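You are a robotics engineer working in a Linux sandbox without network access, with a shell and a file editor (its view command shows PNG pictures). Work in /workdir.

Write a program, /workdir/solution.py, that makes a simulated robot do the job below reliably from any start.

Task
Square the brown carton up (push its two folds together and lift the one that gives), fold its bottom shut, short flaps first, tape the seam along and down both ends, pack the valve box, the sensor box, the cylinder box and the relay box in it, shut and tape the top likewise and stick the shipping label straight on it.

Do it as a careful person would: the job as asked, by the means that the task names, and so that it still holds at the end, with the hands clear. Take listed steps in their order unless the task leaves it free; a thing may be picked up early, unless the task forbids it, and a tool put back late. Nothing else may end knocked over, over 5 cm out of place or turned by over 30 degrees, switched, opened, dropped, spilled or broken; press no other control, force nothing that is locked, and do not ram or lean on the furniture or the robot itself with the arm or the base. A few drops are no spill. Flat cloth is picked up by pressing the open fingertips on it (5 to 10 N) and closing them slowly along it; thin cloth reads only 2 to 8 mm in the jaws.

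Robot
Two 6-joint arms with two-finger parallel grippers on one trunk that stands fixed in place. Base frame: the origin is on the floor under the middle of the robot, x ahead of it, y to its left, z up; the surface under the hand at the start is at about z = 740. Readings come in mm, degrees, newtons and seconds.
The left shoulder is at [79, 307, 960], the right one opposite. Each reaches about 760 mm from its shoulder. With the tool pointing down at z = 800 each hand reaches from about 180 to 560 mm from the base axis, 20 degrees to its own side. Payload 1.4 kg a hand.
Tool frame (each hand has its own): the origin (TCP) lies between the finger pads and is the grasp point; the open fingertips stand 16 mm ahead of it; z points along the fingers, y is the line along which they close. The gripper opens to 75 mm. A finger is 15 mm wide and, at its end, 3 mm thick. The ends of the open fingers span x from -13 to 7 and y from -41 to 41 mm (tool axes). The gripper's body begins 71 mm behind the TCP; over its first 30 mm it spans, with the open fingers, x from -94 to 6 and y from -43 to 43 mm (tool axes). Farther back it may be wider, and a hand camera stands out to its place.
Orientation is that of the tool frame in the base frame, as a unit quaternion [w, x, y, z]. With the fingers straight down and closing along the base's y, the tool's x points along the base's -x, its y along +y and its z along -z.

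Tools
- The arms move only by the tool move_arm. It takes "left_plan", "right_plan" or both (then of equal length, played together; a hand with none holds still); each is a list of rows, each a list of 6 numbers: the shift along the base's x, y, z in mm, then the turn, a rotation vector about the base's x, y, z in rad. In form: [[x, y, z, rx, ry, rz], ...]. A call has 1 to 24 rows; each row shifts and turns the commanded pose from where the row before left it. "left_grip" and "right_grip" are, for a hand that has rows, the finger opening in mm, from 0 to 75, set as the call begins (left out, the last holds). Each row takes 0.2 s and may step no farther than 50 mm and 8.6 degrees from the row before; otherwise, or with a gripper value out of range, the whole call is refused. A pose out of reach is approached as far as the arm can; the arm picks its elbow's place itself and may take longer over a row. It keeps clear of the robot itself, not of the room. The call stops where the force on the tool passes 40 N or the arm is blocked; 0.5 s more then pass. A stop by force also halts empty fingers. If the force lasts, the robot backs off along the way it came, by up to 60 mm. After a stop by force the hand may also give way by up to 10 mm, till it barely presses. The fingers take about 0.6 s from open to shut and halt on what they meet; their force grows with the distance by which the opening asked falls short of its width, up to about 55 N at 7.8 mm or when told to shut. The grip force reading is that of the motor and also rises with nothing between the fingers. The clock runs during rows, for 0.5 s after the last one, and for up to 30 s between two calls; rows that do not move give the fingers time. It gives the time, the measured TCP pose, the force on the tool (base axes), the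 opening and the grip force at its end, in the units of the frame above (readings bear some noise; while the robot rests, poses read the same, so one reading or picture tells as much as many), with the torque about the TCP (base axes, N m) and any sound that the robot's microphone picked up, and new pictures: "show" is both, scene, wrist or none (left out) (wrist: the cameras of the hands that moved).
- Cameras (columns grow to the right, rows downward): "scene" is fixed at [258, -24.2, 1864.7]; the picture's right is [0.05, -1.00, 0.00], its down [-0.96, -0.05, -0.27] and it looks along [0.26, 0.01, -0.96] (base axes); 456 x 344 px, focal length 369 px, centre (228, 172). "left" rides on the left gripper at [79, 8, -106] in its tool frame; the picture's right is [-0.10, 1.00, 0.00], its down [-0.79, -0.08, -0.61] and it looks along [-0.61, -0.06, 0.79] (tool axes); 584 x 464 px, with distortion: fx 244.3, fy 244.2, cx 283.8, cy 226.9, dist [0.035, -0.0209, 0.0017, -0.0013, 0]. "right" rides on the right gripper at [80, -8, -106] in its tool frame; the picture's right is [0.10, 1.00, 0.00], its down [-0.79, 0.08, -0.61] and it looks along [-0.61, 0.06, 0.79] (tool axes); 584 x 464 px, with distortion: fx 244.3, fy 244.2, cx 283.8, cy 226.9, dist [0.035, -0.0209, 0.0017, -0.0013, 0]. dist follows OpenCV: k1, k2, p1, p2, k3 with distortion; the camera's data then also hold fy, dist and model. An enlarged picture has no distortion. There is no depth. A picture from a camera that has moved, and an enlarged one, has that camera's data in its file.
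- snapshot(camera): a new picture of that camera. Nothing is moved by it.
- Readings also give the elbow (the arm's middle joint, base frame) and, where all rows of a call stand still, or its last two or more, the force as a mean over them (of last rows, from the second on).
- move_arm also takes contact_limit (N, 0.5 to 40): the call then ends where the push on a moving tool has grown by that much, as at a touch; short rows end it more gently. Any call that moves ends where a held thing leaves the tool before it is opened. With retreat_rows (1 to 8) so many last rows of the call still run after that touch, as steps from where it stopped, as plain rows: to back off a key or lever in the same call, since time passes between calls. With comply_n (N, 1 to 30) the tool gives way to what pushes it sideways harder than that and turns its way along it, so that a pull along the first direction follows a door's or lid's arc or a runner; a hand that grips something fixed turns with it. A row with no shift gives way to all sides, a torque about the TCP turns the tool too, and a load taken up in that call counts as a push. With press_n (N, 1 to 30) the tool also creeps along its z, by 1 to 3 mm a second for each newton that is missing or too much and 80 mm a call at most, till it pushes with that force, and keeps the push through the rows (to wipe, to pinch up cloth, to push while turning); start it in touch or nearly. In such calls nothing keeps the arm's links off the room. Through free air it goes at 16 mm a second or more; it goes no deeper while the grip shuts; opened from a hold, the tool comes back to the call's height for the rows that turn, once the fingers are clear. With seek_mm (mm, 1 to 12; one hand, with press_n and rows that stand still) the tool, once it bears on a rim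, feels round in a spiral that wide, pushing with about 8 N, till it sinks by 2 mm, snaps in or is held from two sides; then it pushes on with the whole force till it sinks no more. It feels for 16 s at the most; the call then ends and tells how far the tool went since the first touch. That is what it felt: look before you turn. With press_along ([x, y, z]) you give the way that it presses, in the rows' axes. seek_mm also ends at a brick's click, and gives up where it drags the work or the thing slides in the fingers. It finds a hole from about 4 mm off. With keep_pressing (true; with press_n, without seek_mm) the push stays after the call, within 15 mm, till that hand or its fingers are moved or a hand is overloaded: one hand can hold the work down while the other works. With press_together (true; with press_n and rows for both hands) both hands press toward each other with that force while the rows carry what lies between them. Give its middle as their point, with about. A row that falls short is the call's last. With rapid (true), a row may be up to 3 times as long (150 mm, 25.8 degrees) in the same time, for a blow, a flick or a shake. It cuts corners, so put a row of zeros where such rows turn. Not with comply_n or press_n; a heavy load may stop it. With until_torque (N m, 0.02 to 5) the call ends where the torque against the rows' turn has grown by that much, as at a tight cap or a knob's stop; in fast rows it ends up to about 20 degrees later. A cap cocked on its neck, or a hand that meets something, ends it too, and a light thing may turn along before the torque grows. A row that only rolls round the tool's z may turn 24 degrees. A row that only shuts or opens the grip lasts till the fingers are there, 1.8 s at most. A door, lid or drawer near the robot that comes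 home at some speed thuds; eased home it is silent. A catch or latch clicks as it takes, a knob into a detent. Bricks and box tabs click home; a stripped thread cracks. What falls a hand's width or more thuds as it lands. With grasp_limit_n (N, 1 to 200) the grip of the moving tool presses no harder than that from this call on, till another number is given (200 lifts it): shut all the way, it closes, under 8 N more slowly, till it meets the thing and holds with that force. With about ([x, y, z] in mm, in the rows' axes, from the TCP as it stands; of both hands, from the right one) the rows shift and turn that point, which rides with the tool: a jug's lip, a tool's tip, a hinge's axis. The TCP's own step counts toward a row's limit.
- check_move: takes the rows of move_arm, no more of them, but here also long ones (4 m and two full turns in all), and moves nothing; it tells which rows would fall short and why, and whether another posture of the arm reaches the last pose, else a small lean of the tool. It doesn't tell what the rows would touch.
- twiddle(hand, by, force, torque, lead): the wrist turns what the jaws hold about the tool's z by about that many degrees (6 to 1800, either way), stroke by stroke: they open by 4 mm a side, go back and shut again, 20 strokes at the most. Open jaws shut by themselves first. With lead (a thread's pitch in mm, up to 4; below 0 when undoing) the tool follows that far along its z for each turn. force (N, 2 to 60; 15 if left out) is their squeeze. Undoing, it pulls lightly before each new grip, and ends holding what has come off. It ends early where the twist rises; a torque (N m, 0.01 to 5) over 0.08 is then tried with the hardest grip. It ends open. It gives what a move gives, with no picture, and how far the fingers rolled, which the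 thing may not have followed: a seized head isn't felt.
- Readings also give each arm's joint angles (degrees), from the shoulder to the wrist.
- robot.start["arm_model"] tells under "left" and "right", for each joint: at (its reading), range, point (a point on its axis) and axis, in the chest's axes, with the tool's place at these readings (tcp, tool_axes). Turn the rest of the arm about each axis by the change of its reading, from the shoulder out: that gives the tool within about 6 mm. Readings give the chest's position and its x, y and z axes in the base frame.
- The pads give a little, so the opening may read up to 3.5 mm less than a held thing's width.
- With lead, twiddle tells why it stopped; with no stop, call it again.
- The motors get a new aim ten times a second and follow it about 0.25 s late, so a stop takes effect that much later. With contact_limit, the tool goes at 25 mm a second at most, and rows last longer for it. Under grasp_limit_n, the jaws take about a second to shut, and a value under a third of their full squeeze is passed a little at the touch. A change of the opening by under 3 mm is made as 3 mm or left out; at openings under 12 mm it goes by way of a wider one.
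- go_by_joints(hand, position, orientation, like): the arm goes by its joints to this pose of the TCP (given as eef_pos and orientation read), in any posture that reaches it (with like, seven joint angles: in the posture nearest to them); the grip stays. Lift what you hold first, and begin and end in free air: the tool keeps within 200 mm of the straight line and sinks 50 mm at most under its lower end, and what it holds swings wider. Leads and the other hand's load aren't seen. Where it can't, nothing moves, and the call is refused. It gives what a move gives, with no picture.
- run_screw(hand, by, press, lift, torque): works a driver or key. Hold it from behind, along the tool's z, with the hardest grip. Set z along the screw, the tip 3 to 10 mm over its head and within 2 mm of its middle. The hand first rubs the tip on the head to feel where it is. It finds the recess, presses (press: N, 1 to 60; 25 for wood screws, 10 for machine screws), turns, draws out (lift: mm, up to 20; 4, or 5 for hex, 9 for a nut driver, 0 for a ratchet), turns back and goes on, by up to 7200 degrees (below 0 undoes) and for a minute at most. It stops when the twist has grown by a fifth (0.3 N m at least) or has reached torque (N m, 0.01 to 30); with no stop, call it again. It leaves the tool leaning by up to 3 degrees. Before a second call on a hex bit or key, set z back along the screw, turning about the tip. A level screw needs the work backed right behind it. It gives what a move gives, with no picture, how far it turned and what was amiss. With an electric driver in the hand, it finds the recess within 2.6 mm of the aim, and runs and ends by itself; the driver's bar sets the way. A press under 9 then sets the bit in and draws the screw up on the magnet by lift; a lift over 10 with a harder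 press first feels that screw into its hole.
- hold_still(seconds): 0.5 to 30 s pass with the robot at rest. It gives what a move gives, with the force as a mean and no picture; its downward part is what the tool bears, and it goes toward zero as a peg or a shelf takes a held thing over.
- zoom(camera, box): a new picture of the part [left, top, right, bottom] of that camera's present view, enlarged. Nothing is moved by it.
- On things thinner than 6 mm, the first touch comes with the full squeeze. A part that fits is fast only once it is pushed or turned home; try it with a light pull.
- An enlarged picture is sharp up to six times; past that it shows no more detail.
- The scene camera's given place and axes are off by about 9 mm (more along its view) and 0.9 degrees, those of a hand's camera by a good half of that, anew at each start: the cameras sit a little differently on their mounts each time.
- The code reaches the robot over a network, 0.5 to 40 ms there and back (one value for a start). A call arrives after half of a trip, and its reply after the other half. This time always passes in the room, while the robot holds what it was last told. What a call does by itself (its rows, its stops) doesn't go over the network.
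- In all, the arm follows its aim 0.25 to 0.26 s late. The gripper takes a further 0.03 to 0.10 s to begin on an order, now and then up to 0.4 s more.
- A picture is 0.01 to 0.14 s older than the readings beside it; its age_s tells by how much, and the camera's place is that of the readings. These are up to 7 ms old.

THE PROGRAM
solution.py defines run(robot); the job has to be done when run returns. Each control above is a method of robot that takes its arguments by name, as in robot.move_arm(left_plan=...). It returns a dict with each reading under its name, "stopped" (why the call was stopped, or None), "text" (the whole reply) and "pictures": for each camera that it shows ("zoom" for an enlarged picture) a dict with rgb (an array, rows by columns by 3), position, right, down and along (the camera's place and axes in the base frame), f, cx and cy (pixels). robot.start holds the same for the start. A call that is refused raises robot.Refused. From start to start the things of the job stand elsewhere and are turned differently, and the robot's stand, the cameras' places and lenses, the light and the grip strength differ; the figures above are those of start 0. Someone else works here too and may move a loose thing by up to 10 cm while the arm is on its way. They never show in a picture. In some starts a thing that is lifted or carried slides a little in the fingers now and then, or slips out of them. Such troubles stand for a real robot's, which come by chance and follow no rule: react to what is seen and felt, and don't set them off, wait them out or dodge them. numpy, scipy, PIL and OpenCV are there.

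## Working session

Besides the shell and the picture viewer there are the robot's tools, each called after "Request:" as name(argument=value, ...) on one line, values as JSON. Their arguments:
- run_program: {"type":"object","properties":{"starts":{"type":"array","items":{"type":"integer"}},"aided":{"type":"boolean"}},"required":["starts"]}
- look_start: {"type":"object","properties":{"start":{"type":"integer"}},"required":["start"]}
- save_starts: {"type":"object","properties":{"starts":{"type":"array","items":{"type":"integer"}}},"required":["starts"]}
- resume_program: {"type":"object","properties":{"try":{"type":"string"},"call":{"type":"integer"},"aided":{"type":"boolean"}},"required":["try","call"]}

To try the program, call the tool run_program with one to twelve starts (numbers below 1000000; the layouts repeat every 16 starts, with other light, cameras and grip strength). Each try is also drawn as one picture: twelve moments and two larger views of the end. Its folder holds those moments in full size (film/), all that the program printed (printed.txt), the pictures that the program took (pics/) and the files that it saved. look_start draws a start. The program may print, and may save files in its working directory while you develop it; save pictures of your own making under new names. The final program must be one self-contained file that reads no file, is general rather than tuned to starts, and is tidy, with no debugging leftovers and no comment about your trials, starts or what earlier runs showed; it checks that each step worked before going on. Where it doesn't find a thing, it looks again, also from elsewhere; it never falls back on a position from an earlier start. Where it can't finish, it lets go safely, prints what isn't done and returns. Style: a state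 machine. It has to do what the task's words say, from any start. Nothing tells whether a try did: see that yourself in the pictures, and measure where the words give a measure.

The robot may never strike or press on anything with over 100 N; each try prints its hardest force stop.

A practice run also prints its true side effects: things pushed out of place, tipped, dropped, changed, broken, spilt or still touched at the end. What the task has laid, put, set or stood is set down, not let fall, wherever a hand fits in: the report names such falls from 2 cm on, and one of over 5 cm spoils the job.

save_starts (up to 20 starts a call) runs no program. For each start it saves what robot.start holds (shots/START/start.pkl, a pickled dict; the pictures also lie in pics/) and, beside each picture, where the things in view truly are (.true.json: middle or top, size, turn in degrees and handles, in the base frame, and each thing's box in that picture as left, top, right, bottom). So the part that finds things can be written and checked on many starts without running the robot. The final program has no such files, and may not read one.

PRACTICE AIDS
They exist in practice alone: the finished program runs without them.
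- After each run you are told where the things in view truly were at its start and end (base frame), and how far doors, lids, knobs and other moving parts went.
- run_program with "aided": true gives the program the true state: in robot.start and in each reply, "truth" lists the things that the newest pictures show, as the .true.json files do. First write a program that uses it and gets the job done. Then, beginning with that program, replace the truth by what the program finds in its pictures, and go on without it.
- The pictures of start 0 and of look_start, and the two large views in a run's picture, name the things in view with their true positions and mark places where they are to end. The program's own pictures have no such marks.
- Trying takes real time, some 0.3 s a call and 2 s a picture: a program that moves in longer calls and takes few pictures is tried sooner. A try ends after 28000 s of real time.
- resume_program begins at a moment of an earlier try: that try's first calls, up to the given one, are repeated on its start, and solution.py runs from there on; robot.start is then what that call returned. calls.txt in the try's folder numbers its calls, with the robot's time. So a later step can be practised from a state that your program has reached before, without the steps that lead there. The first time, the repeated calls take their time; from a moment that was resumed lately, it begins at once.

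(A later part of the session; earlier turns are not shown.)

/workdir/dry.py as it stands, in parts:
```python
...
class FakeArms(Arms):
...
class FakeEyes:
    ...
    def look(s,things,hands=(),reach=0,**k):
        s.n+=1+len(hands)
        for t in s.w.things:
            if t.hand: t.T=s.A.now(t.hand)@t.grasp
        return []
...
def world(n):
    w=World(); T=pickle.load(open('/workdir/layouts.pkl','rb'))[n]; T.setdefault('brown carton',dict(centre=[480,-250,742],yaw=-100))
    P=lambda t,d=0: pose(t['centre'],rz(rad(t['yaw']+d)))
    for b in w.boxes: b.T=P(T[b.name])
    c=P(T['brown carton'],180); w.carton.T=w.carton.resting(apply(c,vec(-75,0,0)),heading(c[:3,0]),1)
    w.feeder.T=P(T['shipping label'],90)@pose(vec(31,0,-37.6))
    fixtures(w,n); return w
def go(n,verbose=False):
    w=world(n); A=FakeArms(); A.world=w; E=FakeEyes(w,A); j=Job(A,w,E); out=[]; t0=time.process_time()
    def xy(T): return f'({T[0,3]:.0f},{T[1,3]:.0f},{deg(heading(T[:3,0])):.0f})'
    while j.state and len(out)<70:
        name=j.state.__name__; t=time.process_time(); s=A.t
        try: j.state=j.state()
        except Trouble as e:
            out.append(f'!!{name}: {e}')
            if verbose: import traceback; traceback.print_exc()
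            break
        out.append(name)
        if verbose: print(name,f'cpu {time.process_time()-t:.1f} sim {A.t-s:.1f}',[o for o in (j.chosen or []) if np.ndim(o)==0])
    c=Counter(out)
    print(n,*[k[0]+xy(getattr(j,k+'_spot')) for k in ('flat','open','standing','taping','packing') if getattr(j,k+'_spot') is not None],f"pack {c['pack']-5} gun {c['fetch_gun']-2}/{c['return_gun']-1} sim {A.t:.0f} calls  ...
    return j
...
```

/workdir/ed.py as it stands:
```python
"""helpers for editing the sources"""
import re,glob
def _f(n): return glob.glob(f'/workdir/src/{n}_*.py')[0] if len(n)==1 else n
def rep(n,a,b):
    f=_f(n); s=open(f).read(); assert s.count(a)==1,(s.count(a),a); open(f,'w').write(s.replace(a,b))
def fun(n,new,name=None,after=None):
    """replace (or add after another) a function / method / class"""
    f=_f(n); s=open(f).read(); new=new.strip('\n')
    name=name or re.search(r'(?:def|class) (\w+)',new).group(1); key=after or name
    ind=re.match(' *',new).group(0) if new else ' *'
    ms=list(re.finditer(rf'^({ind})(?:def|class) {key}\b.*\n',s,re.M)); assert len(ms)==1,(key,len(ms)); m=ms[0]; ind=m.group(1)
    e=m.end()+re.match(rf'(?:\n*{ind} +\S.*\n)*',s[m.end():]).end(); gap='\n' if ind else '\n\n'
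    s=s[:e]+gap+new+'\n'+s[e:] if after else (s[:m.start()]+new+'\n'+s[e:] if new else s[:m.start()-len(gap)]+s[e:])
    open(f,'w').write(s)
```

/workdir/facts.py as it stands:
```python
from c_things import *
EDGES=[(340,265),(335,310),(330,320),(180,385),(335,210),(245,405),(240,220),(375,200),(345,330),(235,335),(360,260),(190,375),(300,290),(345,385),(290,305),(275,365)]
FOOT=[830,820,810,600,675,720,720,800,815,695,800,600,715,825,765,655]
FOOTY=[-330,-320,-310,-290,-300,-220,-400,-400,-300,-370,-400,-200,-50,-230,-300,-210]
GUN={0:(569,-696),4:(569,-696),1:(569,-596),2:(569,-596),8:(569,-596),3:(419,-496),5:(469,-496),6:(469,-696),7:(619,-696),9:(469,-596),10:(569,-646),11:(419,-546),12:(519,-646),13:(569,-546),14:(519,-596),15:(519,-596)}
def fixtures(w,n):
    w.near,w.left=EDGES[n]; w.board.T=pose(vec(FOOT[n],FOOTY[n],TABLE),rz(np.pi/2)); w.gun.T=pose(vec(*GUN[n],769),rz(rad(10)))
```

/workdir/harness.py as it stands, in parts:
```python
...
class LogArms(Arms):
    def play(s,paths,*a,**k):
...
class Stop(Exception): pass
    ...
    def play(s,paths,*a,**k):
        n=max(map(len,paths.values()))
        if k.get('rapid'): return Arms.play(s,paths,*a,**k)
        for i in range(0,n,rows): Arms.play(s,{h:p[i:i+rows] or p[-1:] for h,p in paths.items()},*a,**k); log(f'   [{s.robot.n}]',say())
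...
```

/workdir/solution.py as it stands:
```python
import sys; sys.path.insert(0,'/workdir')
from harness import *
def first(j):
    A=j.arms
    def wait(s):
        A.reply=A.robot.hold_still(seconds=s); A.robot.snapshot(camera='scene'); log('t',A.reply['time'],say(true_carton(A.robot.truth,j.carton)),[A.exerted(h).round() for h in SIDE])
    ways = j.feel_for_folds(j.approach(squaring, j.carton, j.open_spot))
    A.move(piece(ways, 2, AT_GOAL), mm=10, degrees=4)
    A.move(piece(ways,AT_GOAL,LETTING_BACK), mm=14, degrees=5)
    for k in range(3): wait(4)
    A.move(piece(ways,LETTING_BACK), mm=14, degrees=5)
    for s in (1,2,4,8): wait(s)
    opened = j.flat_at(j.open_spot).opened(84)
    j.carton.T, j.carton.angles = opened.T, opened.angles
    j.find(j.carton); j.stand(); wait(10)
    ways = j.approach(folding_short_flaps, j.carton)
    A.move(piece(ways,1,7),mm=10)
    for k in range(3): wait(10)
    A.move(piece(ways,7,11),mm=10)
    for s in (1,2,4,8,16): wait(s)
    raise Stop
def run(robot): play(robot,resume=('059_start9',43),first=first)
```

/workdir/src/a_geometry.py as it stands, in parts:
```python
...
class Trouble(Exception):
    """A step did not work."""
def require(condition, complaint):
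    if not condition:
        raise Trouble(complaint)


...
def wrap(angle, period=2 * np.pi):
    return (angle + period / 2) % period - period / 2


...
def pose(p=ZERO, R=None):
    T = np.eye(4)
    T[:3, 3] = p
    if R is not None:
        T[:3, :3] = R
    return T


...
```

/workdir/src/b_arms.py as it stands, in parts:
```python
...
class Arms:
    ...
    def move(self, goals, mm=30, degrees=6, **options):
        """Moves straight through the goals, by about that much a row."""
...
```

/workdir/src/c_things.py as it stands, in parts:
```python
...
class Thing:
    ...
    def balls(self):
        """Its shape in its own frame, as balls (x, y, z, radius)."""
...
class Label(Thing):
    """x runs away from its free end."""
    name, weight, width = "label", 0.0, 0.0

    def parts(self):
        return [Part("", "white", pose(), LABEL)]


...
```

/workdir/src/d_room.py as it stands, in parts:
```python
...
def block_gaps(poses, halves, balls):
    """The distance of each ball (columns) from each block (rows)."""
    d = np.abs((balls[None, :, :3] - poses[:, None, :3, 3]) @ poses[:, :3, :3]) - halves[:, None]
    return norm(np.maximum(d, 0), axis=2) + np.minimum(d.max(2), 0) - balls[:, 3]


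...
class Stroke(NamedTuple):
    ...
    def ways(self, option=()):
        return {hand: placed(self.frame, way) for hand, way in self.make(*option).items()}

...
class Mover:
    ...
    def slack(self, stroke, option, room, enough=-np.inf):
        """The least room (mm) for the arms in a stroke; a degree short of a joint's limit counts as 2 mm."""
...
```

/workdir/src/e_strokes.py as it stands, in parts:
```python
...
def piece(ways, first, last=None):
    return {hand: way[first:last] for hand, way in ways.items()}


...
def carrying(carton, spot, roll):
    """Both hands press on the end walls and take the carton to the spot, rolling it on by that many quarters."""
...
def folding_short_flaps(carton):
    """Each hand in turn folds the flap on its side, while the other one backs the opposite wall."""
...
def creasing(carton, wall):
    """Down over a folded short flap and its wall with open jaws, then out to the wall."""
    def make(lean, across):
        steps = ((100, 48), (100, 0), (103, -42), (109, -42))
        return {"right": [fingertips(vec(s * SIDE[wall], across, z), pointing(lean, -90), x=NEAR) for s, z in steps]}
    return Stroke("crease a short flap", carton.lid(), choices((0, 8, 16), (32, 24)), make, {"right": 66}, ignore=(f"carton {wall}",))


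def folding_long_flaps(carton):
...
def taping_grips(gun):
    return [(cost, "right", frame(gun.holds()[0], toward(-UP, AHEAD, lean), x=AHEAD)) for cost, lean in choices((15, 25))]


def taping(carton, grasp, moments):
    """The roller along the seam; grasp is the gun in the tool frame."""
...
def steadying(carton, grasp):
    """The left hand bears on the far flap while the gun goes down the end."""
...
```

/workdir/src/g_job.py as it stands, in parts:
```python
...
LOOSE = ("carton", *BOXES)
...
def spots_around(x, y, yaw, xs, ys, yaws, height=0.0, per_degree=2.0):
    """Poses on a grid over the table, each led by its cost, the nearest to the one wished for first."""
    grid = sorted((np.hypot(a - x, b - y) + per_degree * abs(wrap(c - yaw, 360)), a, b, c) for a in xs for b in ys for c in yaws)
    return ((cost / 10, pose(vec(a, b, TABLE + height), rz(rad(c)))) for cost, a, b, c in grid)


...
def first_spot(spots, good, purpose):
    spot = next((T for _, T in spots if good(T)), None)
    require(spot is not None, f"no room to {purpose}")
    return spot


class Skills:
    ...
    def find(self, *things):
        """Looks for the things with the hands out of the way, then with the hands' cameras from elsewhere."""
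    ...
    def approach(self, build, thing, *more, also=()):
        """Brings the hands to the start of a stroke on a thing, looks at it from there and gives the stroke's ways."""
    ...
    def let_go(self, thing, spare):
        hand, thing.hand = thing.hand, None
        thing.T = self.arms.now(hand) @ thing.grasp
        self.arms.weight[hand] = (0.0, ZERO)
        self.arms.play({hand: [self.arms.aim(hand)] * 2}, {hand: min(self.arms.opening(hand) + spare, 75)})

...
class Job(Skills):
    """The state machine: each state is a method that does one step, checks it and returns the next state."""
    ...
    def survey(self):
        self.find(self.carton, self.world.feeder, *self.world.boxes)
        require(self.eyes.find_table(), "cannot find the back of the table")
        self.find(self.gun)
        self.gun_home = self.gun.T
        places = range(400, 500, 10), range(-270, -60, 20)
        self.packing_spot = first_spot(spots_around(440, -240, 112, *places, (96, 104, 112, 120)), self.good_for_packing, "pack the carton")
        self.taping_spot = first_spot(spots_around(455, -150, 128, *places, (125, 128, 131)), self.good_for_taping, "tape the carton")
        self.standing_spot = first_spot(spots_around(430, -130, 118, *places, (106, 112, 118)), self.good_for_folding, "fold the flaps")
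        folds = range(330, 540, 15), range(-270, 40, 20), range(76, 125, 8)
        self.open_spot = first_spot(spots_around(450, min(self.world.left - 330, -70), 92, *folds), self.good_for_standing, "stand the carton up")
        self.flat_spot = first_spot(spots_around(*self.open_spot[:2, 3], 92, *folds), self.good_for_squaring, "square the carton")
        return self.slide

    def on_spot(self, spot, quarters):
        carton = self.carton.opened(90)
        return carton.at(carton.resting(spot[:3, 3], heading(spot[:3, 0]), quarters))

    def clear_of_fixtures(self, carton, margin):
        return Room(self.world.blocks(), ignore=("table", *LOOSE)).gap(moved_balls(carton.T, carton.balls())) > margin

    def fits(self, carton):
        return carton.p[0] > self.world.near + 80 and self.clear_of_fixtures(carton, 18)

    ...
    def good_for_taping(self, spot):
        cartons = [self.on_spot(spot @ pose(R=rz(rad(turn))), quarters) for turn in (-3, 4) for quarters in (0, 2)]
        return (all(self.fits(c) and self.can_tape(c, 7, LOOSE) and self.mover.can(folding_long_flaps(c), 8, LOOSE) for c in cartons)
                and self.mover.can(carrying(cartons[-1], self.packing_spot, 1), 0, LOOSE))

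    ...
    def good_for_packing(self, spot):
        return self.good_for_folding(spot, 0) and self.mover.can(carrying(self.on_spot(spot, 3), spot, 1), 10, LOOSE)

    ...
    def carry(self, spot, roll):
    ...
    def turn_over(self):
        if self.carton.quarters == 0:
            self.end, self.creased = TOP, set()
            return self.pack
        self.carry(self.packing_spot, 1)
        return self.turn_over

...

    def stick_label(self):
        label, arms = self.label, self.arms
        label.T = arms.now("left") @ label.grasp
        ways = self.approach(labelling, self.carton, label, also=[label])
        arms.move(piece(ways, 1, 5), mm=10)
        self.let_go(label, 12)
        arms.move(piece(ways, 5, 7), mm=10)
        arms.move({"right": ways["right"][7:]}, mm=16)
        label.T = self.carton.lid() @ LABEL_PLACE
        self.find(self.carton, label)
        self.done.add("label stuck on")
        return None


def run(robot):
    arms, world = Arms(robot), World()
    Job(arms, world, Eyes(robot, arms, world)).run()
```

```bash
cd /workdir && export OMP_NUM_THREADS=1 && python - <<'E'
from ed import *
rep('dry.py',"t=time.process_time(); s=A.t\n","t=time.process_time(); s=A.t; j.visits[name,j.end,len(j.packed)]+=1\n")
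E
cat > why.py <<'E'
from dry import *
def limit(j,st,ignore=LOOSE):
    """best slack of a stroke and what limits it"""
    room=j.mover.room(st,ignore); b=-1e9; bo=None
    for _,*o in st.options:
        s=j.mover.slack(st,o,room,b)
        if s>b: b,bo=s,o
    W=st.ways(bo); c=[]
    for k in range(max(map(len,W.values()))):
        both=[]
        for h,w in W.items():
            q,m=ik(h,w[min(k,len(w)-1)].pose); c.append((2*deg(m),f'{h[0]}{k}:J{np.minimum(q-Q_LOW,Q_HIGH-q).argmin()+1 if np.minimum(q-Q_LOW,Q_HIGH-q).min()<=m+1e-6 else "reach"}'))
            B=st.balls(h,q); both.append(B); g=block_gaps(room.poses,room.halves,B); g[room.touched,:18]=np.inf; i,n=np.unravel_index(g.argmin(),g.shape); c.append((g.min(),f'{h[0]}{k}:b{n}-{room.names[i]}'))
        both+=list(st.rest)
        if len(both)==2:
            a,d=both; g=norm(a[:,None,:3]-d[None,:,:3],axis=2)-a[:,None,3]-d[None,:,3]-10; i,n=np.unravel_index(g.argmin(),g.shape); c.append((g.min(),f'{k}:b{i}-b{n}'))
    return f'{b:.0f}({min(c)[1]})'
def job(n):
    w=world(n); A=FakeArms(); A.world=w; return Job(A,w,FakeEyes(w,A))
S=lambda x,y,a: pose(vec(x,y,740),rz(rad(a)))
E
cat > t1.py <<'E'
from why import *
for n in (3,5,11):
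    j=job(n); s=S(440,-250,112); c=j.on_spot(s,0)
    print(n,j.fits(c),limit(j,folding_short_flaps(c)),[limit(j,creasing(c,h)) for h in SIDE],limit(j,carrying(j.on_spot(s,3),s,1)))
for n,spots in ((6,[(450,-230,128),(430,-190,128),(420,-190,125),(450,-250,128)]),(12,[(430,-190,128),(440,-210,128),(450,-230,128),(450,-250,128)]),(3,[(450,-150,128),(440,-150,128)]),(0,[(450,-150,128)])):
  j=job(n); grasp=inv(taping_grips(j.gun)[0][2])
  for sp in spots:
    for turn in (-3,4):
      for qu in (0,2):
        c=j.on_spot(S(sp[0],sp[1],sp[2]+turn),qu)
        print(n,sp,turn,qu,j.fits(c),limit(j,taping(c,grasp,UP_AND_OVER + DOWN_THE_END + CUT + AWAY + OFF)),limit(j,steadying(c,grasp)),limit(j,folding_long_flaps(c)),limit(j,carrying(c,S(440,-250,112),1)) if qu else '')
E
python t1.py
```

```text
3 True 40(r11:Jreach) ['62(r3:b0-table)', '30(r3:b9-tape gun roll)'] -8(r0:b22-tape gun hub)
5 True 40(r11:Jreach) ['62(r3:b0-table)', '38(r3:b9-tape gun roll)'] -8(r0:b22-tape gun hub)
11 True 40(r11:Jreach) ['62(r3:b0-table)', '62(r2:b0-table)'] -7(r1:b22-tape gun hub)
6 (450, -230, 128) -3 0 True 24(r12:b73-table) 10(0:b0-b536) 9(6:b10-b1) 
6 (450, -230, 128) -3 2 True 55(r3:Jreach) 12(0:b0-b536) -48(6:b22-b23) 20(r0:Jreach)
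6 (450, -230, 128) 4 0 True 24(r12:b73-table) 12(0:b0-b536) 9(6:b10-b1) 
6 (450, -230, 128) 4 2 True 43(r12:J3) 12(0:b0-b536) 6(6:b17-b8) -65(r9:J4)
6 (430, -190, 128) -3 0 False 18(r12:b30-chest) 12(0:b0-b536) 10(6:b9-b10) 
6 (430, -190, 128) -3 2 True 56(r16:b32-mast) 12(0:b0-b536) 9(6:b10-b1) 22(r0:J5)
6 (430, -190, 128) 4 0 False 8(r12:b30-chest) 12(0:b0-b536) 10(6:b9-b10) 
6 (430, -190, 128) 4 2 True 48(r16:b31-mast) 12(0:b0-b536) 10(6:b9-b10) 20(r0:Jreach)
6 (420, -190, 125) -3 0 True 15(r12:b30-chest) 12(0:b0-b536) 9(6:b10-b1) 
6 (420, -190, 125) -3 2 True 56(r16:b33-mast) 12(0:b0-b536) 9(6:b10-b1) 22(r0:J5)
6 (420, -190, 125) 4 0 True 4(r12:b30-chest) 12(0:b0-b536) 10(6:b9-b10) 
6 (420, -190, 125) 4 2 True 41(r16:b32-mast) 12(0:b0-b536) 10(6:b9-b10) 22(r1:J5)
6 (450, -250, 128) -3 0 True 24(r12:b73-table) 10(1:b30-b288) 5(l0:Jreach) 
6 (450, -250, 128) -3 2 True 52(r3:Jreach) 12(0:b0-b536) -59(l0:Jreach) -37(r0:J4)
6 (450, -250, 128) 4 0 True 19(r12:J3) 12(0:b0-b536) 9(6:b10-b1) 
6 (450, -250, 128) 4 2 True 36(r12:J3) 12(0:b0-b536) -47(6:b22-b23) -73(r0:Jreach)
12 (430, -190, 128) -3 0 False 18(r12:b30-chest) 10(1:b30-b44) 10(6:b9-b10) 
12 (430, -190, 128) -3 2 False 56(r16:b32-mast) 12(0:b0-b536) 9(6:b10-b1) 22(r0:J5)
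12 (430, -190, 128) 4 0 True 8(r12:b30-chest) 10(1:b30-b44) 10(6:b9-b10) 
12 (430, -190, 128) 4 2 True 48(r16:b31-mast) 12(0:b0-b536) 10(6:b9-b10) 20(r0:Jreach)
12 (440, -210, 128) -3 0 False 24(r12:b73-table) 10(1:b30-b44) 9(6:b10-b1) 
12 (440, -210, 128) -3 2 False 60(r3:Jreach) 12(0:b0-b536) 6(6:b17-b8) 22(r1:J5)
12 (440, -210, 128) 4 0 True 16(r12:b30-chest) 10(1:b30-b44) 10(6:b9-b10) 
12 (440, -210, 128) 4 2 True 50(r12:J3) 12(0:b0-b536) 9(6:b10-b1) -56(r0:J4)
12 (450, -230, 128) -3 0 True 24(r12:b73-table) 10(1:b30-b288) 9(6:b10-b1) 
12 (450, -230, 128) -3 2 True 55(r3:Jreach) 12(0:b0-b536) -48(6:b22-b23) 20(r0:Jreach)
12 (450, -230, 128) 4 0 True 24(r12:b73-table) 10(1:b30-b44) 9(6:b10-b1) 
12 (450, -230, 128) 4 2 True 43(r12:J3) 12(0:b0-b536) 6(6:b17-b8) -65(r9:J4)
12 (450, -250, 128) -3 0 True 24(r12:b73-table) 10(1:b30-b288) 5(l0:Jreach) 
12 (450, -250, 128) -3 2 True 52(r3:Jreach) 12(0:b0-b536) -59(l0:Jreach) -37(r0:J4)
12 (450, -250, 128) 4 0 True 19(r12:J3) 10(1:b30-b44) 9(6:b10-b1) 
12 (450, -250, 128) 4 2 True 36(r12:J3) 12(0:b0-b536) -47(6:b22-b23) -73(r0:Jreach)
3 (450, -150, 128) -3 0 True 11(r0:b51-board) 12(0:b0-b536) 10(6:b9-b10) 
3 (450, -150, 128) -3 2 True 30(r0:b51-board) 10(0:b0-b536) 9(6:b10-b1) 21(r12:b12-tape gun roll)
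3 (450, -150, 128) 4 0 False -12(r0:b51-board) 12(0:b0-b536) 10(6:b9-b10) 
3 (450, -150, 128) 4 2 False 7(r0:b51-board) 12(0:b0-b536) 10(6:b9-b10) 2(r0:b31-board)
3 (440, -150, 128) -3 0 True 20(r0:b51-board) 12(0:b0-b536) 10(6:b9-b10) 
3 (440, -150, 128) -3 2 True 40(r0:b51-board) 10(0:b0-b536) 9(6:b10-b1) 21(r12:b12-tape gun roll)
3 (440, -150, 128) 4 0 True -2(r0:b51-board) 12(0:b0-b536) 10(6:b9-b10) 
3 (440, -150, 128) 4 2 True 17(r0:b51-board) 12(0:b0-b536) 10(6:b9-b10) 12(r0:b31-board)
0 (450, -150, 128) -3 0 True 24(r12:b73-table) 12(0:b0-b536) 10(6:b9-b10) 
0 (450, -150, 128) -3 2 True 64(r4:Jreach) 10(0:b0-b536) 9(6:b10-b1) 23(r9:J4)
0 (450, -150, 128) 4 0 True 24(r12:b73-table) 12(0:b0-b536) 10(6:b9-b10) 
0 (450, -150, 128) 4 2 True 53(r16:b32-mast) 12(0:b0-b536) 10(6:b9-b10) 22(r0:J5)
```

```bash
cd /workdir && export OMP_NUM_THREADS=1 && python - <<'E'
from ed import *
rep('g',"self.clear_of_fixtures(carton, 18)","self.clear_of_fixtures(carton, 10)")
rep('g','''        self.packing_spot = first_spot(spots_around(440, -240, 112, *places, (96, 104, 112, 120)), self.good_for_packing, "pack the carton")
        self.taping_spot = first_spot(spots_around(455, -150, 128, *places, (125, 128, 131)), self.good_for_taping, "tape the carton")
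        self.standing_spot = first_spot(spots_around(430, -130, 118, *places, (106, 112, 118)), self.good_for_folding, "fold the flaps")
''','''        self.standing_spot = first_spot(spots_around(430, -130, 118, *places, (106, 112, 118)), self.good_for_folding, "fold the flaps")
        self.taping_spot = first_spot(spots_around(455, -150, 128, *places, (125, 128, 131)), self.good_for_taping, "tape the carton")
        self.packing_spot = first_spot(spots_around(440, -230, 112, *places, (104, 112, 120)), self.good_for_packing, "pack the carton")
''')
rep('g',"carrying(cartons[-1], self.packing_spot, 1)","carrying(cartons[-1], self.standing_spot, 1)")
rep('g',"carrying(self.on_spot(spot, 3), spot, 1)","carrying(self.on_spot(self.standing_spot, 3), spot, 1)")
rep('g',"        self.carry(self.packing_spot, 1)\n","        self.carry(self.packing_spot if self.carton.quarters == 3 else self.standing_spot, 1)\n")
E
time python dry.py
```

```text
1 f(450,-70,92) o(450,-70,92) s(430,-130,118) t(450,-150,128) p(440,-230,112) pack 4 gun 0/0 sim 563 calls 219 pics 114 cpu 14 stick_label
0 f(450,-70,92) o(450,-70,92) s(430,-130,118) t(450,-150,128) p(440,-230,112) pack 4 gun 1/1 sim 602 calls 243 pics 121 cpu 15 stick_label
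2 f(450,-70,92) o(450,-70,92) s(430,-130,118) t(450,-150,128) p(440,-230,112) pack 4 gun 0/0 sim 542 calls 210 pics 112 cpu 14 stick_label
3 f(450,-30,76) o(450,-70,92) s(430,-130,118) t(430,-150,128) p(470,-210,112) pack 2 gun 0/0 sim 523 calls 187 pics 106 cpu 18 stick_label
4 f(375,-170,92) o(375,-170,92) s(420,-170,118) t(430,-170,128) p(430,-230,112) pack 3 gun 1/1 sim 587 calls 227 pics 117 cpu 14 stick_label
6 f(375,-110,92) o(375,-110,92) s(410,-150,118) t(430,-190,128) p(440,-230,112) pack 3 gun 0/0 sim 560 calls 218 pics 114 cpu 12 stick_label
5 f(435,-50,84) o(450,-70,92) s(430,-130,118) t(450,-150,128) p(430,-170,112) pack 3 gun 0/0 sim 535 calls 203 pics 110 cpu 30 stick_label
7 f(450,-130,92) o(450,-130,92) s(460,-130,118) t(460,-150,128) p(460,-230,112) pack 4 gun 1/1 sim 581 calls 228 pics 117 cpu 14 stick_label
8 f(450,-70,92) o(450,-70,92) s(430,-130,118) t(450,-150,128) p(440,-230,112) pack 4 gun 0/0 sim 571 calls 228 pics 116 cpu 15 stick_label
9 f(435,-70,92) o(435,-70,92) s(430,-130,118) t(450,-150,128) p(440,-230,112) pack 3 gun 0/0 sim 563 calls 219 pics 114 cpu 13 stick_label
10 f(450,-70,92) o(450,-70,92) s(450,-130,118) t(450,-150,128) p(450,-230,112) pack 4 gun 1/1 sim 592 calls 243 pics 121 cpu 14 stick_label
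11 f(390,-90,84) o(405,-130,100) s(430,-130,118) t(430,-150,128) p(460,-230,112) pack 3 gun 0/0 sim 551 calls 203 pics 110 cpu 22 stick_label
12 f(375,-190,92) o(375,-190,92) s(410,-170,118) t(430,-190,128) p(430,-230,120) pack 3 gun 0/0 sim 560 calls 210 pics 112 cpu 20 stick_label
13 f(450,-70,92) o(450,-70,92) s(430,-130,118) t(450,-150,128) p(440,-230,112) pack 4 gun 0/0 sim 552 calls 220 pics 114 cpu 16 stick_label
14 f(435,-70,92) o(435,-70,92) s(430,-130,118) t(450,-150,128) p(440,-230,112) pack 3 gun 0/0 sim 532 calls 203 pics 110 cpu 11 stick_label
15 f(450,-70,92) o(450,-70,92) s(430,-130,118) t(450,-150,128) p(440,-230,112) pack 4 gun 0/0 sim 570 calls 219 pics 114 cpu 13 stick_label
real	2m12.828s
user	4m14.310s
sys	0m0.565s
```

```bash
cd /workdir && export OMP_NUM_THREADS=1 && python - <<'E'
from ed import *
fun('g','''
    def stick_label(self):
        label, arms = self.label, self.arms
        if self.eyes.look([label], ["left"]):
            self.let_go(label, 30)
            label.T, self.world.feeder.loaded, self.state = None, True, self.peel_label
            raise Trouble("the label did not come along")
        ways = self.approach(labelling, self.carton, label, also=[label])
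        arms.move(piece(ways, 1, 5), mm=10)
        self.let_go(label, 12)
        label.T, self.state = self.carton.lid() @ LABEL_PLACE, self.check_label
        arms.move(piece(ways, 5, 7), mm=10)
        arms.move({"right": ways["right"][7:]}, mm=16)
        return self.check_label

    def check_label(self):
        self.find(self.carton)
        require(not self.eyes.look([self.label]), "the label is not on the carton")
        require(abs(wrap(self.label.yaw - self.carton.yaw, np.pi)) < rad(8), "the label is askew")
        self.done.add("label stuck on")
        return None
''',name='stick_label')
rep('c','''    name, weight, width = "label", 0.0, 0.0
''','''    name, weight, width, height = "label", 0.0, 0.0, 2 * HALF_HEIGHT
''')
E
cat > stub.py <<'E'
import sys; sys.path.insert(0,'/workdir')
from harness import play
def run(robot): play(robot,mishaps=4)
E
cp stub.py solution.py
```

```text
(no output)
```

Request:
run_program(starts=[3,4,5,7], aided=true)

```text
start 3: the program ran to its end; ended at 312 s after 178 calls; force stops 0; side effects: pk valve is still touched; picture: runs/063_start3/film.png
truly, at the start (base frame, mm): brown carton middle [312.0, -94.0, 742.0], turned -59.0 degrees; valve box middle [440.0, 136.0, 758.0], turned -11.0 degrees; brown carton inside top [274.0, -116.0, 818.0], turned -59.0 degrees; sensor box middle [572.0, 311.0, 754.0], turned 60.0 degrees; cylinder box middle [297.0, 167.0, 756.0], turned 171.0 degrees; relay box middle [479.0, 249.0, 757.0], turned 60.0 degrees; shipping label middle [566.0, 118.0, 815.0], turned -93.0 degrees; brown carton left wall middle [294.0, -63.0, 748.0], turned to 2.0 degrees (shut 90.0, open 0.0); brown carton left top flap middle [367.0, -20.0, 748.0], turned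 to 0.0 degrees (shut 90.0, open 0.0); brown carton left bottom flap middle [221.0, -106.0, 748.0], turned to 0.0 degrees (shut 90.0, open 0.0); brown carton front top flap middle [389.0, -48.0, 742.0], turned to 0.0 degrees (shut 90.0, open 0.0); brown carton front bottom flap middle [236.0, -139.0, 742.0], turned to 0.0 degrees (shut 90.0, open 0.0); brown carton back wall middle [388.0, -223.0, 751.0], turned to 178.0 degrees (shut 90.0, open 0.0); brown carton back top flap middle [465.0, -177.0, 751.0], turned to 0.0 degrees (shut 90.0, open 0.0); brown carton back bottom flap middle [312.0, -268.0, 751.0], turned to 0.0 degrees (shut 90.0, open 0.0); label feeder middle [597.0, 117.0, 777.0], turned -93.0 degrees
truly, at the end (base frame, mm): brown carton middle [482.0, -180.0, 792.0], turned -61.0 degrees; valve box middle [128.0, -599.0, 964.0], turned -178.0 degrees; brown carton inside top [415.0, -218.0, 748.0], turned -61.0 degrees; sensor box middle [572.0, 311.0, 754.0], turned 60.0 degrees; cylinder box middle [297.0, 167.0, 756.0], turned 171.0 degrees; relay box middle [479.0, 249.0, 757.0], turned 60.0 degrees; shipping label middle [566.0, 118.0, 815.0], turned -93.0 degrees; red tape gun middle [416.0, -496.0, 769.0], turned 21.0 degrees; brown carton back top flap middle [351.0, -261.0, 881.0], turned to 0.3 degrees (shut 90.0, open 0.0); brown carton back wall middle [351.0, -261.0, 792.0], turned to 92.6 degrees (shut 90.0, open 0.0)
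truly, parts that move: brown carton left wall turns from 90 (shut) to 0 (open) degrees: 2 at the start, 2 to 135 on the way, 87.4 at the end; brown carton left top flap turns from 90 (shut) to 0 (open) degrees: 0 at the start, 0 to 2.5 on the way, 1.1 at the end; brown carton left bottom flap turns from 90 (shut) to 0 (open) degrees: 0 at the start, 0 to 172 on the way, 100.8 at the end; brown carton front top flap turns from 90 (shut) to 0 (open) degrees: 0 at the start, -2.1 to 1.3 on the way, 1.3 at the end; brown carton front bottom flap turns from 90 (shut) to 0 (open) degrees: 0 at the start, 0 to 90.7 on the way, 90.6 at the end; brown carton back wall turns from 90 (shut) to 0 (open) degrees: 178 at the start, 45 to 178 on the way, 92.6 at the end; brown carton back top flap turns from 90 (shut) to 0 (open) degrees: 0 at the start, -0.1 to 3.5 on the way, 0.3 at the end; brown carton back bottom flap turns from 90 (shut) to 0 (open) degrees: 0 at the start, -10.7 to 90.5 on the way, 90.3 at the end
pack: the grip missed the valve box
pack: no clear way to carry the carton
pack: no clear way to carry the carton
pack: no clear way to carry the carton
pack: no clear way to carry the carton
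pack: no clear way to carry the carton
pack: no clear way to carry the carton
not done: boxes packed, top shut, top taped, tape gun put back, label stuck on

start 4: the program ran to its end; ended at 66 s after 64 calls; force stops 0; side effects: none; picture: runs/063_start4/film.png
truly, at the start (base frame, mm): brown carton middle [497.0, -312.0, 742.0], turned -100.0 degrees; valve box middle [637.0, 125.0, 758.0], turned -9.0 degrees; brown carton inside top [453.0, -304.0, 818.0], turned -100.0 degrees; sensor box middle [434.0, -104.0, 754.0], turned 175.0 degrees; cylinder box middle [419.0, 43.0, 756.0], turned 44.0 degrees; relay box middle [402.0, 166.0, 757.0], turned -60.0 degrees; shipping label middle [535.0, -37.0, 815.0], turned -102.0 degrees; brown carton left bottom flap middle [419.0, -263.0, 748.0], turned to 0.0 degrees (shut 90.0, open 0.0); brown carton front bottom flap middle [409.0, -297.0, 742.0], turned to 0.0 degrees (shut 90.0, open 0.0); brown carton left wall middle [503.0, -278.0, 748.0], turned to 2.0 degrees (shut 90.0, open 0.0); brown carton back bottom flap middle [383.0, -444.0, 751.0], turned to 0.0 degrees (shut 90.0, open 0.0); brown carton back wall middle [470.0, -460.0, 751.0], turned to 178.0 degrees (shut 90.0, open 0.0); brown carton left top flap middle [586.0, -293.0, 748.0], turned to 0.0 degrees (shut 90.0, open 0.0); brown carton front top flap middle [584.0, -328.0, 742.0], turned to 0.0 degrees (shut 90.0, open 0.0); label feeder middle [565.0, -43.0, 777.0], turned -102.0 degrees; red scrap tray middle [570.0, 650.0, 752.0], turned -90.0 degrees
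truly, at the end (base frame, mm): brown carton middle [497.0, -312.0, 742.0], turned -100.0 degrees; valve box middle [637.0, 125.0, 758.0], turned -9.0 degrees; brown carton inside top [453.0, -304.0, 818.0], turned -100.0 degrees; sensor box middle [434.0, -104.0, 754.0], turned 175.0 degrees; cylinder box middle [419.0, 43.0, 756.0], turned 44.0 degrees; relay box middle [402.0, 166.0, 757.0], turned -60.0 degrees; shipping label middle [535.0, -37.0, 815.0], turned -102.0 degrees; brown carton right bottom flap middle [380.0, -479.0, 744.0], turned to -0.0 degrees (shut 90.0, open 0.0); brown carton back bottom flap middle [383.0, -444.0, 751.0], turned to 0.0 degrees (shut 90.0, open 0.0); brown carton back wall middle [470.0, -460.0, 751.0], turned to 178.0 degrees (shut 90.0, open 0.0)
truly, parts that move: brown carton left bottom flap turns from 90 (shut) to 0 (open) degrees: 0 at the start, 0 to 0 on the way, 0 at the end; brown carton front bottom flap turns from 90 (shut) to 0 (open) degrees: 0 at the start, 0 to 0 on the way, 0 at the end; brown carton left wall turns from 90 (shut) to 0 (open) degrees: 2 at the start, 2 to 2 on the way, 2 at the end; brown carton back bottom flap turns from 90 (shut) to 0 (open) degrees: 0 at the start, 0 to 0 on the way, 0 at the end; brown carton back wall turns from 90 (shut) to 0 (open) degrees: 178 at the start, 178 to 178 on the way, 178 at the end; brown carton left top flap turns from 90 (shut) to 0 (open) degrees: 0 at the start, 0 to 0 on the way, 0 at the end; brown carton front top flap turns from 90 (shut) to 0 (open) degrees: 0 at the start, 0 to 0 on the way, 0 at the end; brown carton back top flap turns from 90 (shut) to 0 (open) degrees: 0 at the start, 0 to 0 on the way, 0 at the end
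survey: cannot find the tape gun
survey: cannot find the tape gun
survey: cannot find the tape gun
survey: cannot find the tape gun

start 5: the program ran to its end; ended at 356 s after 202 calls; force stops 0; side effects: none; picture: runs/063_start5/film.png
truly, at the start (base frame, mm): brown carton middle [420.0, -105.0, 742.0], turned -90.0 degrees; valve box middle [462.0, 112.0, 758.0], turned 30.0 degrees; brown carton inside top [375.0, -105.0, 818.0], turned -90.0 degrees; sensor box middle [295.0, 196.0, 754.0], turned 174.0 degrees; cylinder box middle [303.0, 260.0, 756.0], turned 0.0 degrees; relay box middle [389.0, 335.0, 757.0], turned -121.0 degrees; shipping label middle [565.0, 110.0, 815.0], turned -90.0 degrees; brown carton left bottom flap middle [335.0, -70.0, 748.0], turned to 0.0 degrees (shut 90.0, open 0.0); brown carton front bottom flap middle [331.0, -105.0, 742.0], turned to 0.0 degrees (shut 90.0, open 0.0); brown carton left wall middle [420.0, -70.0, 748.0], turned to 2.0 degrees (shut 90.0, open 0.0); brown carton back bottom flap middle [331.0, -255.0, 751.0], turned to 0.0 degrees (shut 90.0, open 0.0); brown carton left top flap middle [505.0, -70.0, 748.0], turned to 0.0 degrees (shut 90.0, open 0.0); brown carton front top flap middle [509.0, -105.0, 742.0], turned to 0.0 degrees (shut 90.0, open 0.0); brown carton back wall middle [420.0, -255.0, 751.0], turned to 178.0 degrees (shut 90.0, open 0.0); label feeder middle [596.0, 110.0, 777.0], turned -90.0 degrees; brown carton back top flap middle [509.0, -255.0, 751.0], turned to 0.0 degrees (shut 90.0, open 0.0)
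truly, at the end (base frame, mm): brown carton middle [396.0, -185.0, 866.0], turned -49.0 degrees; valve box middle [396.0, 172.0, 758.0], turned 88.0 degrees; brown carton inside top [453.0, -134.0, 911.0], turned -49.0 degrees; sensor box middle [295.0, 196.0, 754.0], turned 174.0 degrees; cylinder box middle [303.0, 260.0, 756.0], turned 0.0 degrees; relay box middle [389.0, 335.0, 757.0], turned -121.0 degrees; shipping label middle [565.0, 110.0, 815.0], turned -90.0 degrees; brown carton right wall middle [530.0, -220.0, 866.0], turned to 87.5 degrees (shut 90.0, open 0.0); brown carton left wall middle [382.0, -52.0, 866.0], turned to 87.5 degrees (shut 90.0, open 0.0); brown carton left top flap middle [382.0, -53.0, 782.0], turned to 0.9 degrees (shut 90.0, open 0.0); brown carton right bottom flap middle [506.0, -191.0, 909.0], turned to 95.9 degrees (shut 90.0, open 0.0); brown carton right top flap middle [529.0, -220.0, 782.0], turned to 0.0 degrees (shut 90.0, open 0.0); brown carton left bottom flap middle [406.0, -82.0, 908.0], turned to 98.1 degrees (shut 90.0, open 0.0); brown carton front bottom flap middle [425.0, -159.0, 917.0], turned to 90.4 degrees (shut 90.0, open 0.0); brown carton back bottom flap middle [487.0, -113.0, 917.0], turned to 90.3 degrees (shut 90.0, open 0.0); brown carton back wall middle [515.0, -88.0, 866.0], turned to 92.5 degrees (shut 90.0, open 0.0)
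truly, parts that move: brown carton left bottom flap turns from 90 (shut) to 0 (open) degrees: 0 at the start, 0 to 172 on the way, 98.1 at the end; brown carton front bottom flap turns from 90 (shut) to 0 (open) degrees: 0 at the start, -0.7 to 90.5 on the way, 90.4 at the end; brown carton left wall turns from 90 (shut) to 0 (open) degrees: 2 at the start, 2 to 135 on the way, 87.5 at the end; brown carton back bottom flap turns from 90 (shut) to 0 (open) degrees: 0 at the start, -7.2 to 90.5 on the way, 90.3 at the end; brown carton left top flap turns from 90 (shut) to 0 (open) degrees: 0 at the start, 0 to 2.3 on the way, 0.9 at the end; brown carton front top flap turns from 90 (shut) to 0 (open) degrees: 0 at the start, 0 to 1 on the way, 0.8 at the end; brown carton back wall turns from 90 (shut) to 0 (open) degrees: 178 at the start, 45 to 178 on the way, 92.5 at the end; brown carton back top flap turns from 90 (shut) to 0 (open) degrees: 0 at the start, 0 to 2.6 on the way, 1 at the end
tape: no tape came off the roll
tape: no clear route for the arm
tape: no tape came off the roll
tape: no clear route for the arm

start 7: the program ran to its end; ended at 64 s after 64 calls; force stops 0; side effects: none; picture: runs/063_start7/film.png
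truly, at the start (base frame, mm): brown carton middle [547.0, -290.0, 742.0], turned -105.0 degrees; valve box middle [527.0, 158.0, 758.0], turned -95.0 degrees; brown carton inside top [504.0, -278.0, 818.0], turned -105.0 degrees; sensor box middle [637.0, -102.0, 754.0], turned 167.0 degrees; cylinder box middle [498.0, 29.0, 756.0], turned 55.0 degrees; relay box middle [664.0, 148.0, 757.0], turned 91.0 degrees; shipping label middle [740.0, -58.0, 815.0], turned -75.0 degrees; brown carton front bottom flap middle [461.0, -266.0, 742.0], turned to 0.0 degrees (shut 90.0, open 0.0); brown carton back bottom flap middle [421.0, -411.0, 751.0], turned to 0.0 degrees (shut 90.0, open 0.0); brown carton left bottom flap middle [474.0, -234.0, 748.0], turned to 0.0 degrees (shut 90.0, open 0.0); brown carton back wall middle [507.0, -434.0, 751.0], turned to 178.0 degrees (shut 90.0, open 0.0); brown carton left wall middle [556.0, -256.0, 748.0], turned to 2.0 degrees (shut 90.0, open 0.0); brown carton front top flap middle [632.0, -314.0, 742.0], turned to 0.0 degrees (shut 90.0, open 0.0); brown carton left top flap middle [638.0, -279.0, 748.0], turned to 0.0 degrees (shut 90.0, open 0.0); brown carton back top flap middle [592.0, -458.0, 751.0], turned to 0.0 degrees (shut 90.0, open 0.0)
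truly, at the end (base frame, mm): brown carton middle [547.0, -290.0, 742.0], turned -105.0 degrees; valve box middle [527.0, 158.0, 758.0], turned -95.0 degrees; brown carton inside top [504.0, -278.0, 818.0], turned -105.0 degrees; sensor box middle [637.0, -102.0, 754.0], turned 167.0 degrees; cylinder box middle [498.0, 29.0, 756.0], turned 55.0 degrees; relay box middle [664.0, 148.0, 757.0], turned 91.0 degrees; shipping label middle [740.0, -58.0, 815.0], turned -75.0 degrees; brown carton right bottom flap middle [416.0, -446.0, 744.0], turned to -0.0 degrees (shut 90.0, open 0.0); brown carton back bottom flap middle [421.0, -411.0, 751.0], turned to 0.0 degrees (shut 90.0, open 0.0); brown carton right wall middle [497.0, -469.0, 744.0], turned to 2.0 degrees (shut 90.0, open 0.0)
truly, parts that move: brown carton front bottom flap turns from 90 (shut) to 0 (open) degrees: 0 at the start, 0 to 0 on the way, 0 at the end; brown carton back bottom flap turns from 90 (shut) to 0 (open) degrees: 0 at the start, 0 to 0 on the way, 0 at the end; brown carton left bottom flap turns from 90 (shut) to 0 (open) degrees: 0 at the start, 0 to 0 on the way, 0 at the end; brown carton back wall turns from 90 (shut) to 0 (open) degrees: 178 at the start, 178 to 178 on the way, 178 at the end; brown carton left wall turns from 90 (shut) to 0 (open) degrees: 2 at the start, 2 to 2 on the way, 2 at the end; brown carton front top flap turns from 90 (shut) to 0 (open) degrees: 0 at the start, 0 to 0 on the way, 0 at the end; brown carton left top flap turns from 90 (shut) to 0 (open) degrees: 0 at the start, 0 to 0 on the way, 0 at the end; brown carton back top flap turns from 90 (shut) to 0 (open) degrees: 0 at the start, 0 to 0 on the way, 0 at the end
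survey: cannot find the tape gun
survey: cannot find the tape gun
survey: cannot find the tape gun
survey: cannot find the tape gun
```

```bash
cd /workdir; ls; ls runs | tail -20; wc -l src/*.py; cat lg
```

```text
__pycache__
data.py
dry.py
e1.py
ed.py
facts.py
harness.py
lay.py
laymap.py
layouts.pkl
lg
log.txt
mont.py
o2.txt
old
pics
rect.py
recview.py
runs
shape.py
shots
show.sh
solution.py
src
src_bak_059
start0
stub.py
surveytest.py
t.py
t1.py
t2.py
t3.py
topview.py
truth.py
v
viz.py
why.py
054_start9
055_start1
056_start1
056_start5
056_start9
057_start1
057_start5
057_start9
058_start5
059_start1
059_start3
059_start5
059_start9
060_start9
061_start9
062_start9
063_start3
063_start4
063_start5
063_start7
   127 src/a_geometry.py
   211 src/b_arms.py
   275 src/c_things.py
   217 src/d_room.py
   348 src/e_strokes.py
   392 src/f_eyes.py
   583 src/g_job.py
  2153 total
#!/bin/bash
# lg run [from-call to-call]: compact log
awk -v a=${2:-0} -v b=${3:-99999} '{ if (match($0,/\[[0-9]+\] /)) n=substr($0,RSTART+1,RLENGTH-3)+0; if (n>=a && n<=b) print }' /workdir/runs/$1/log.txt | sed 's/  */ /g; s/\[ /[/g; s/\. / /g; s/\.\]/]/g; s/ \]/]/g; s/-0\([] ]\)/0\1/g'
```

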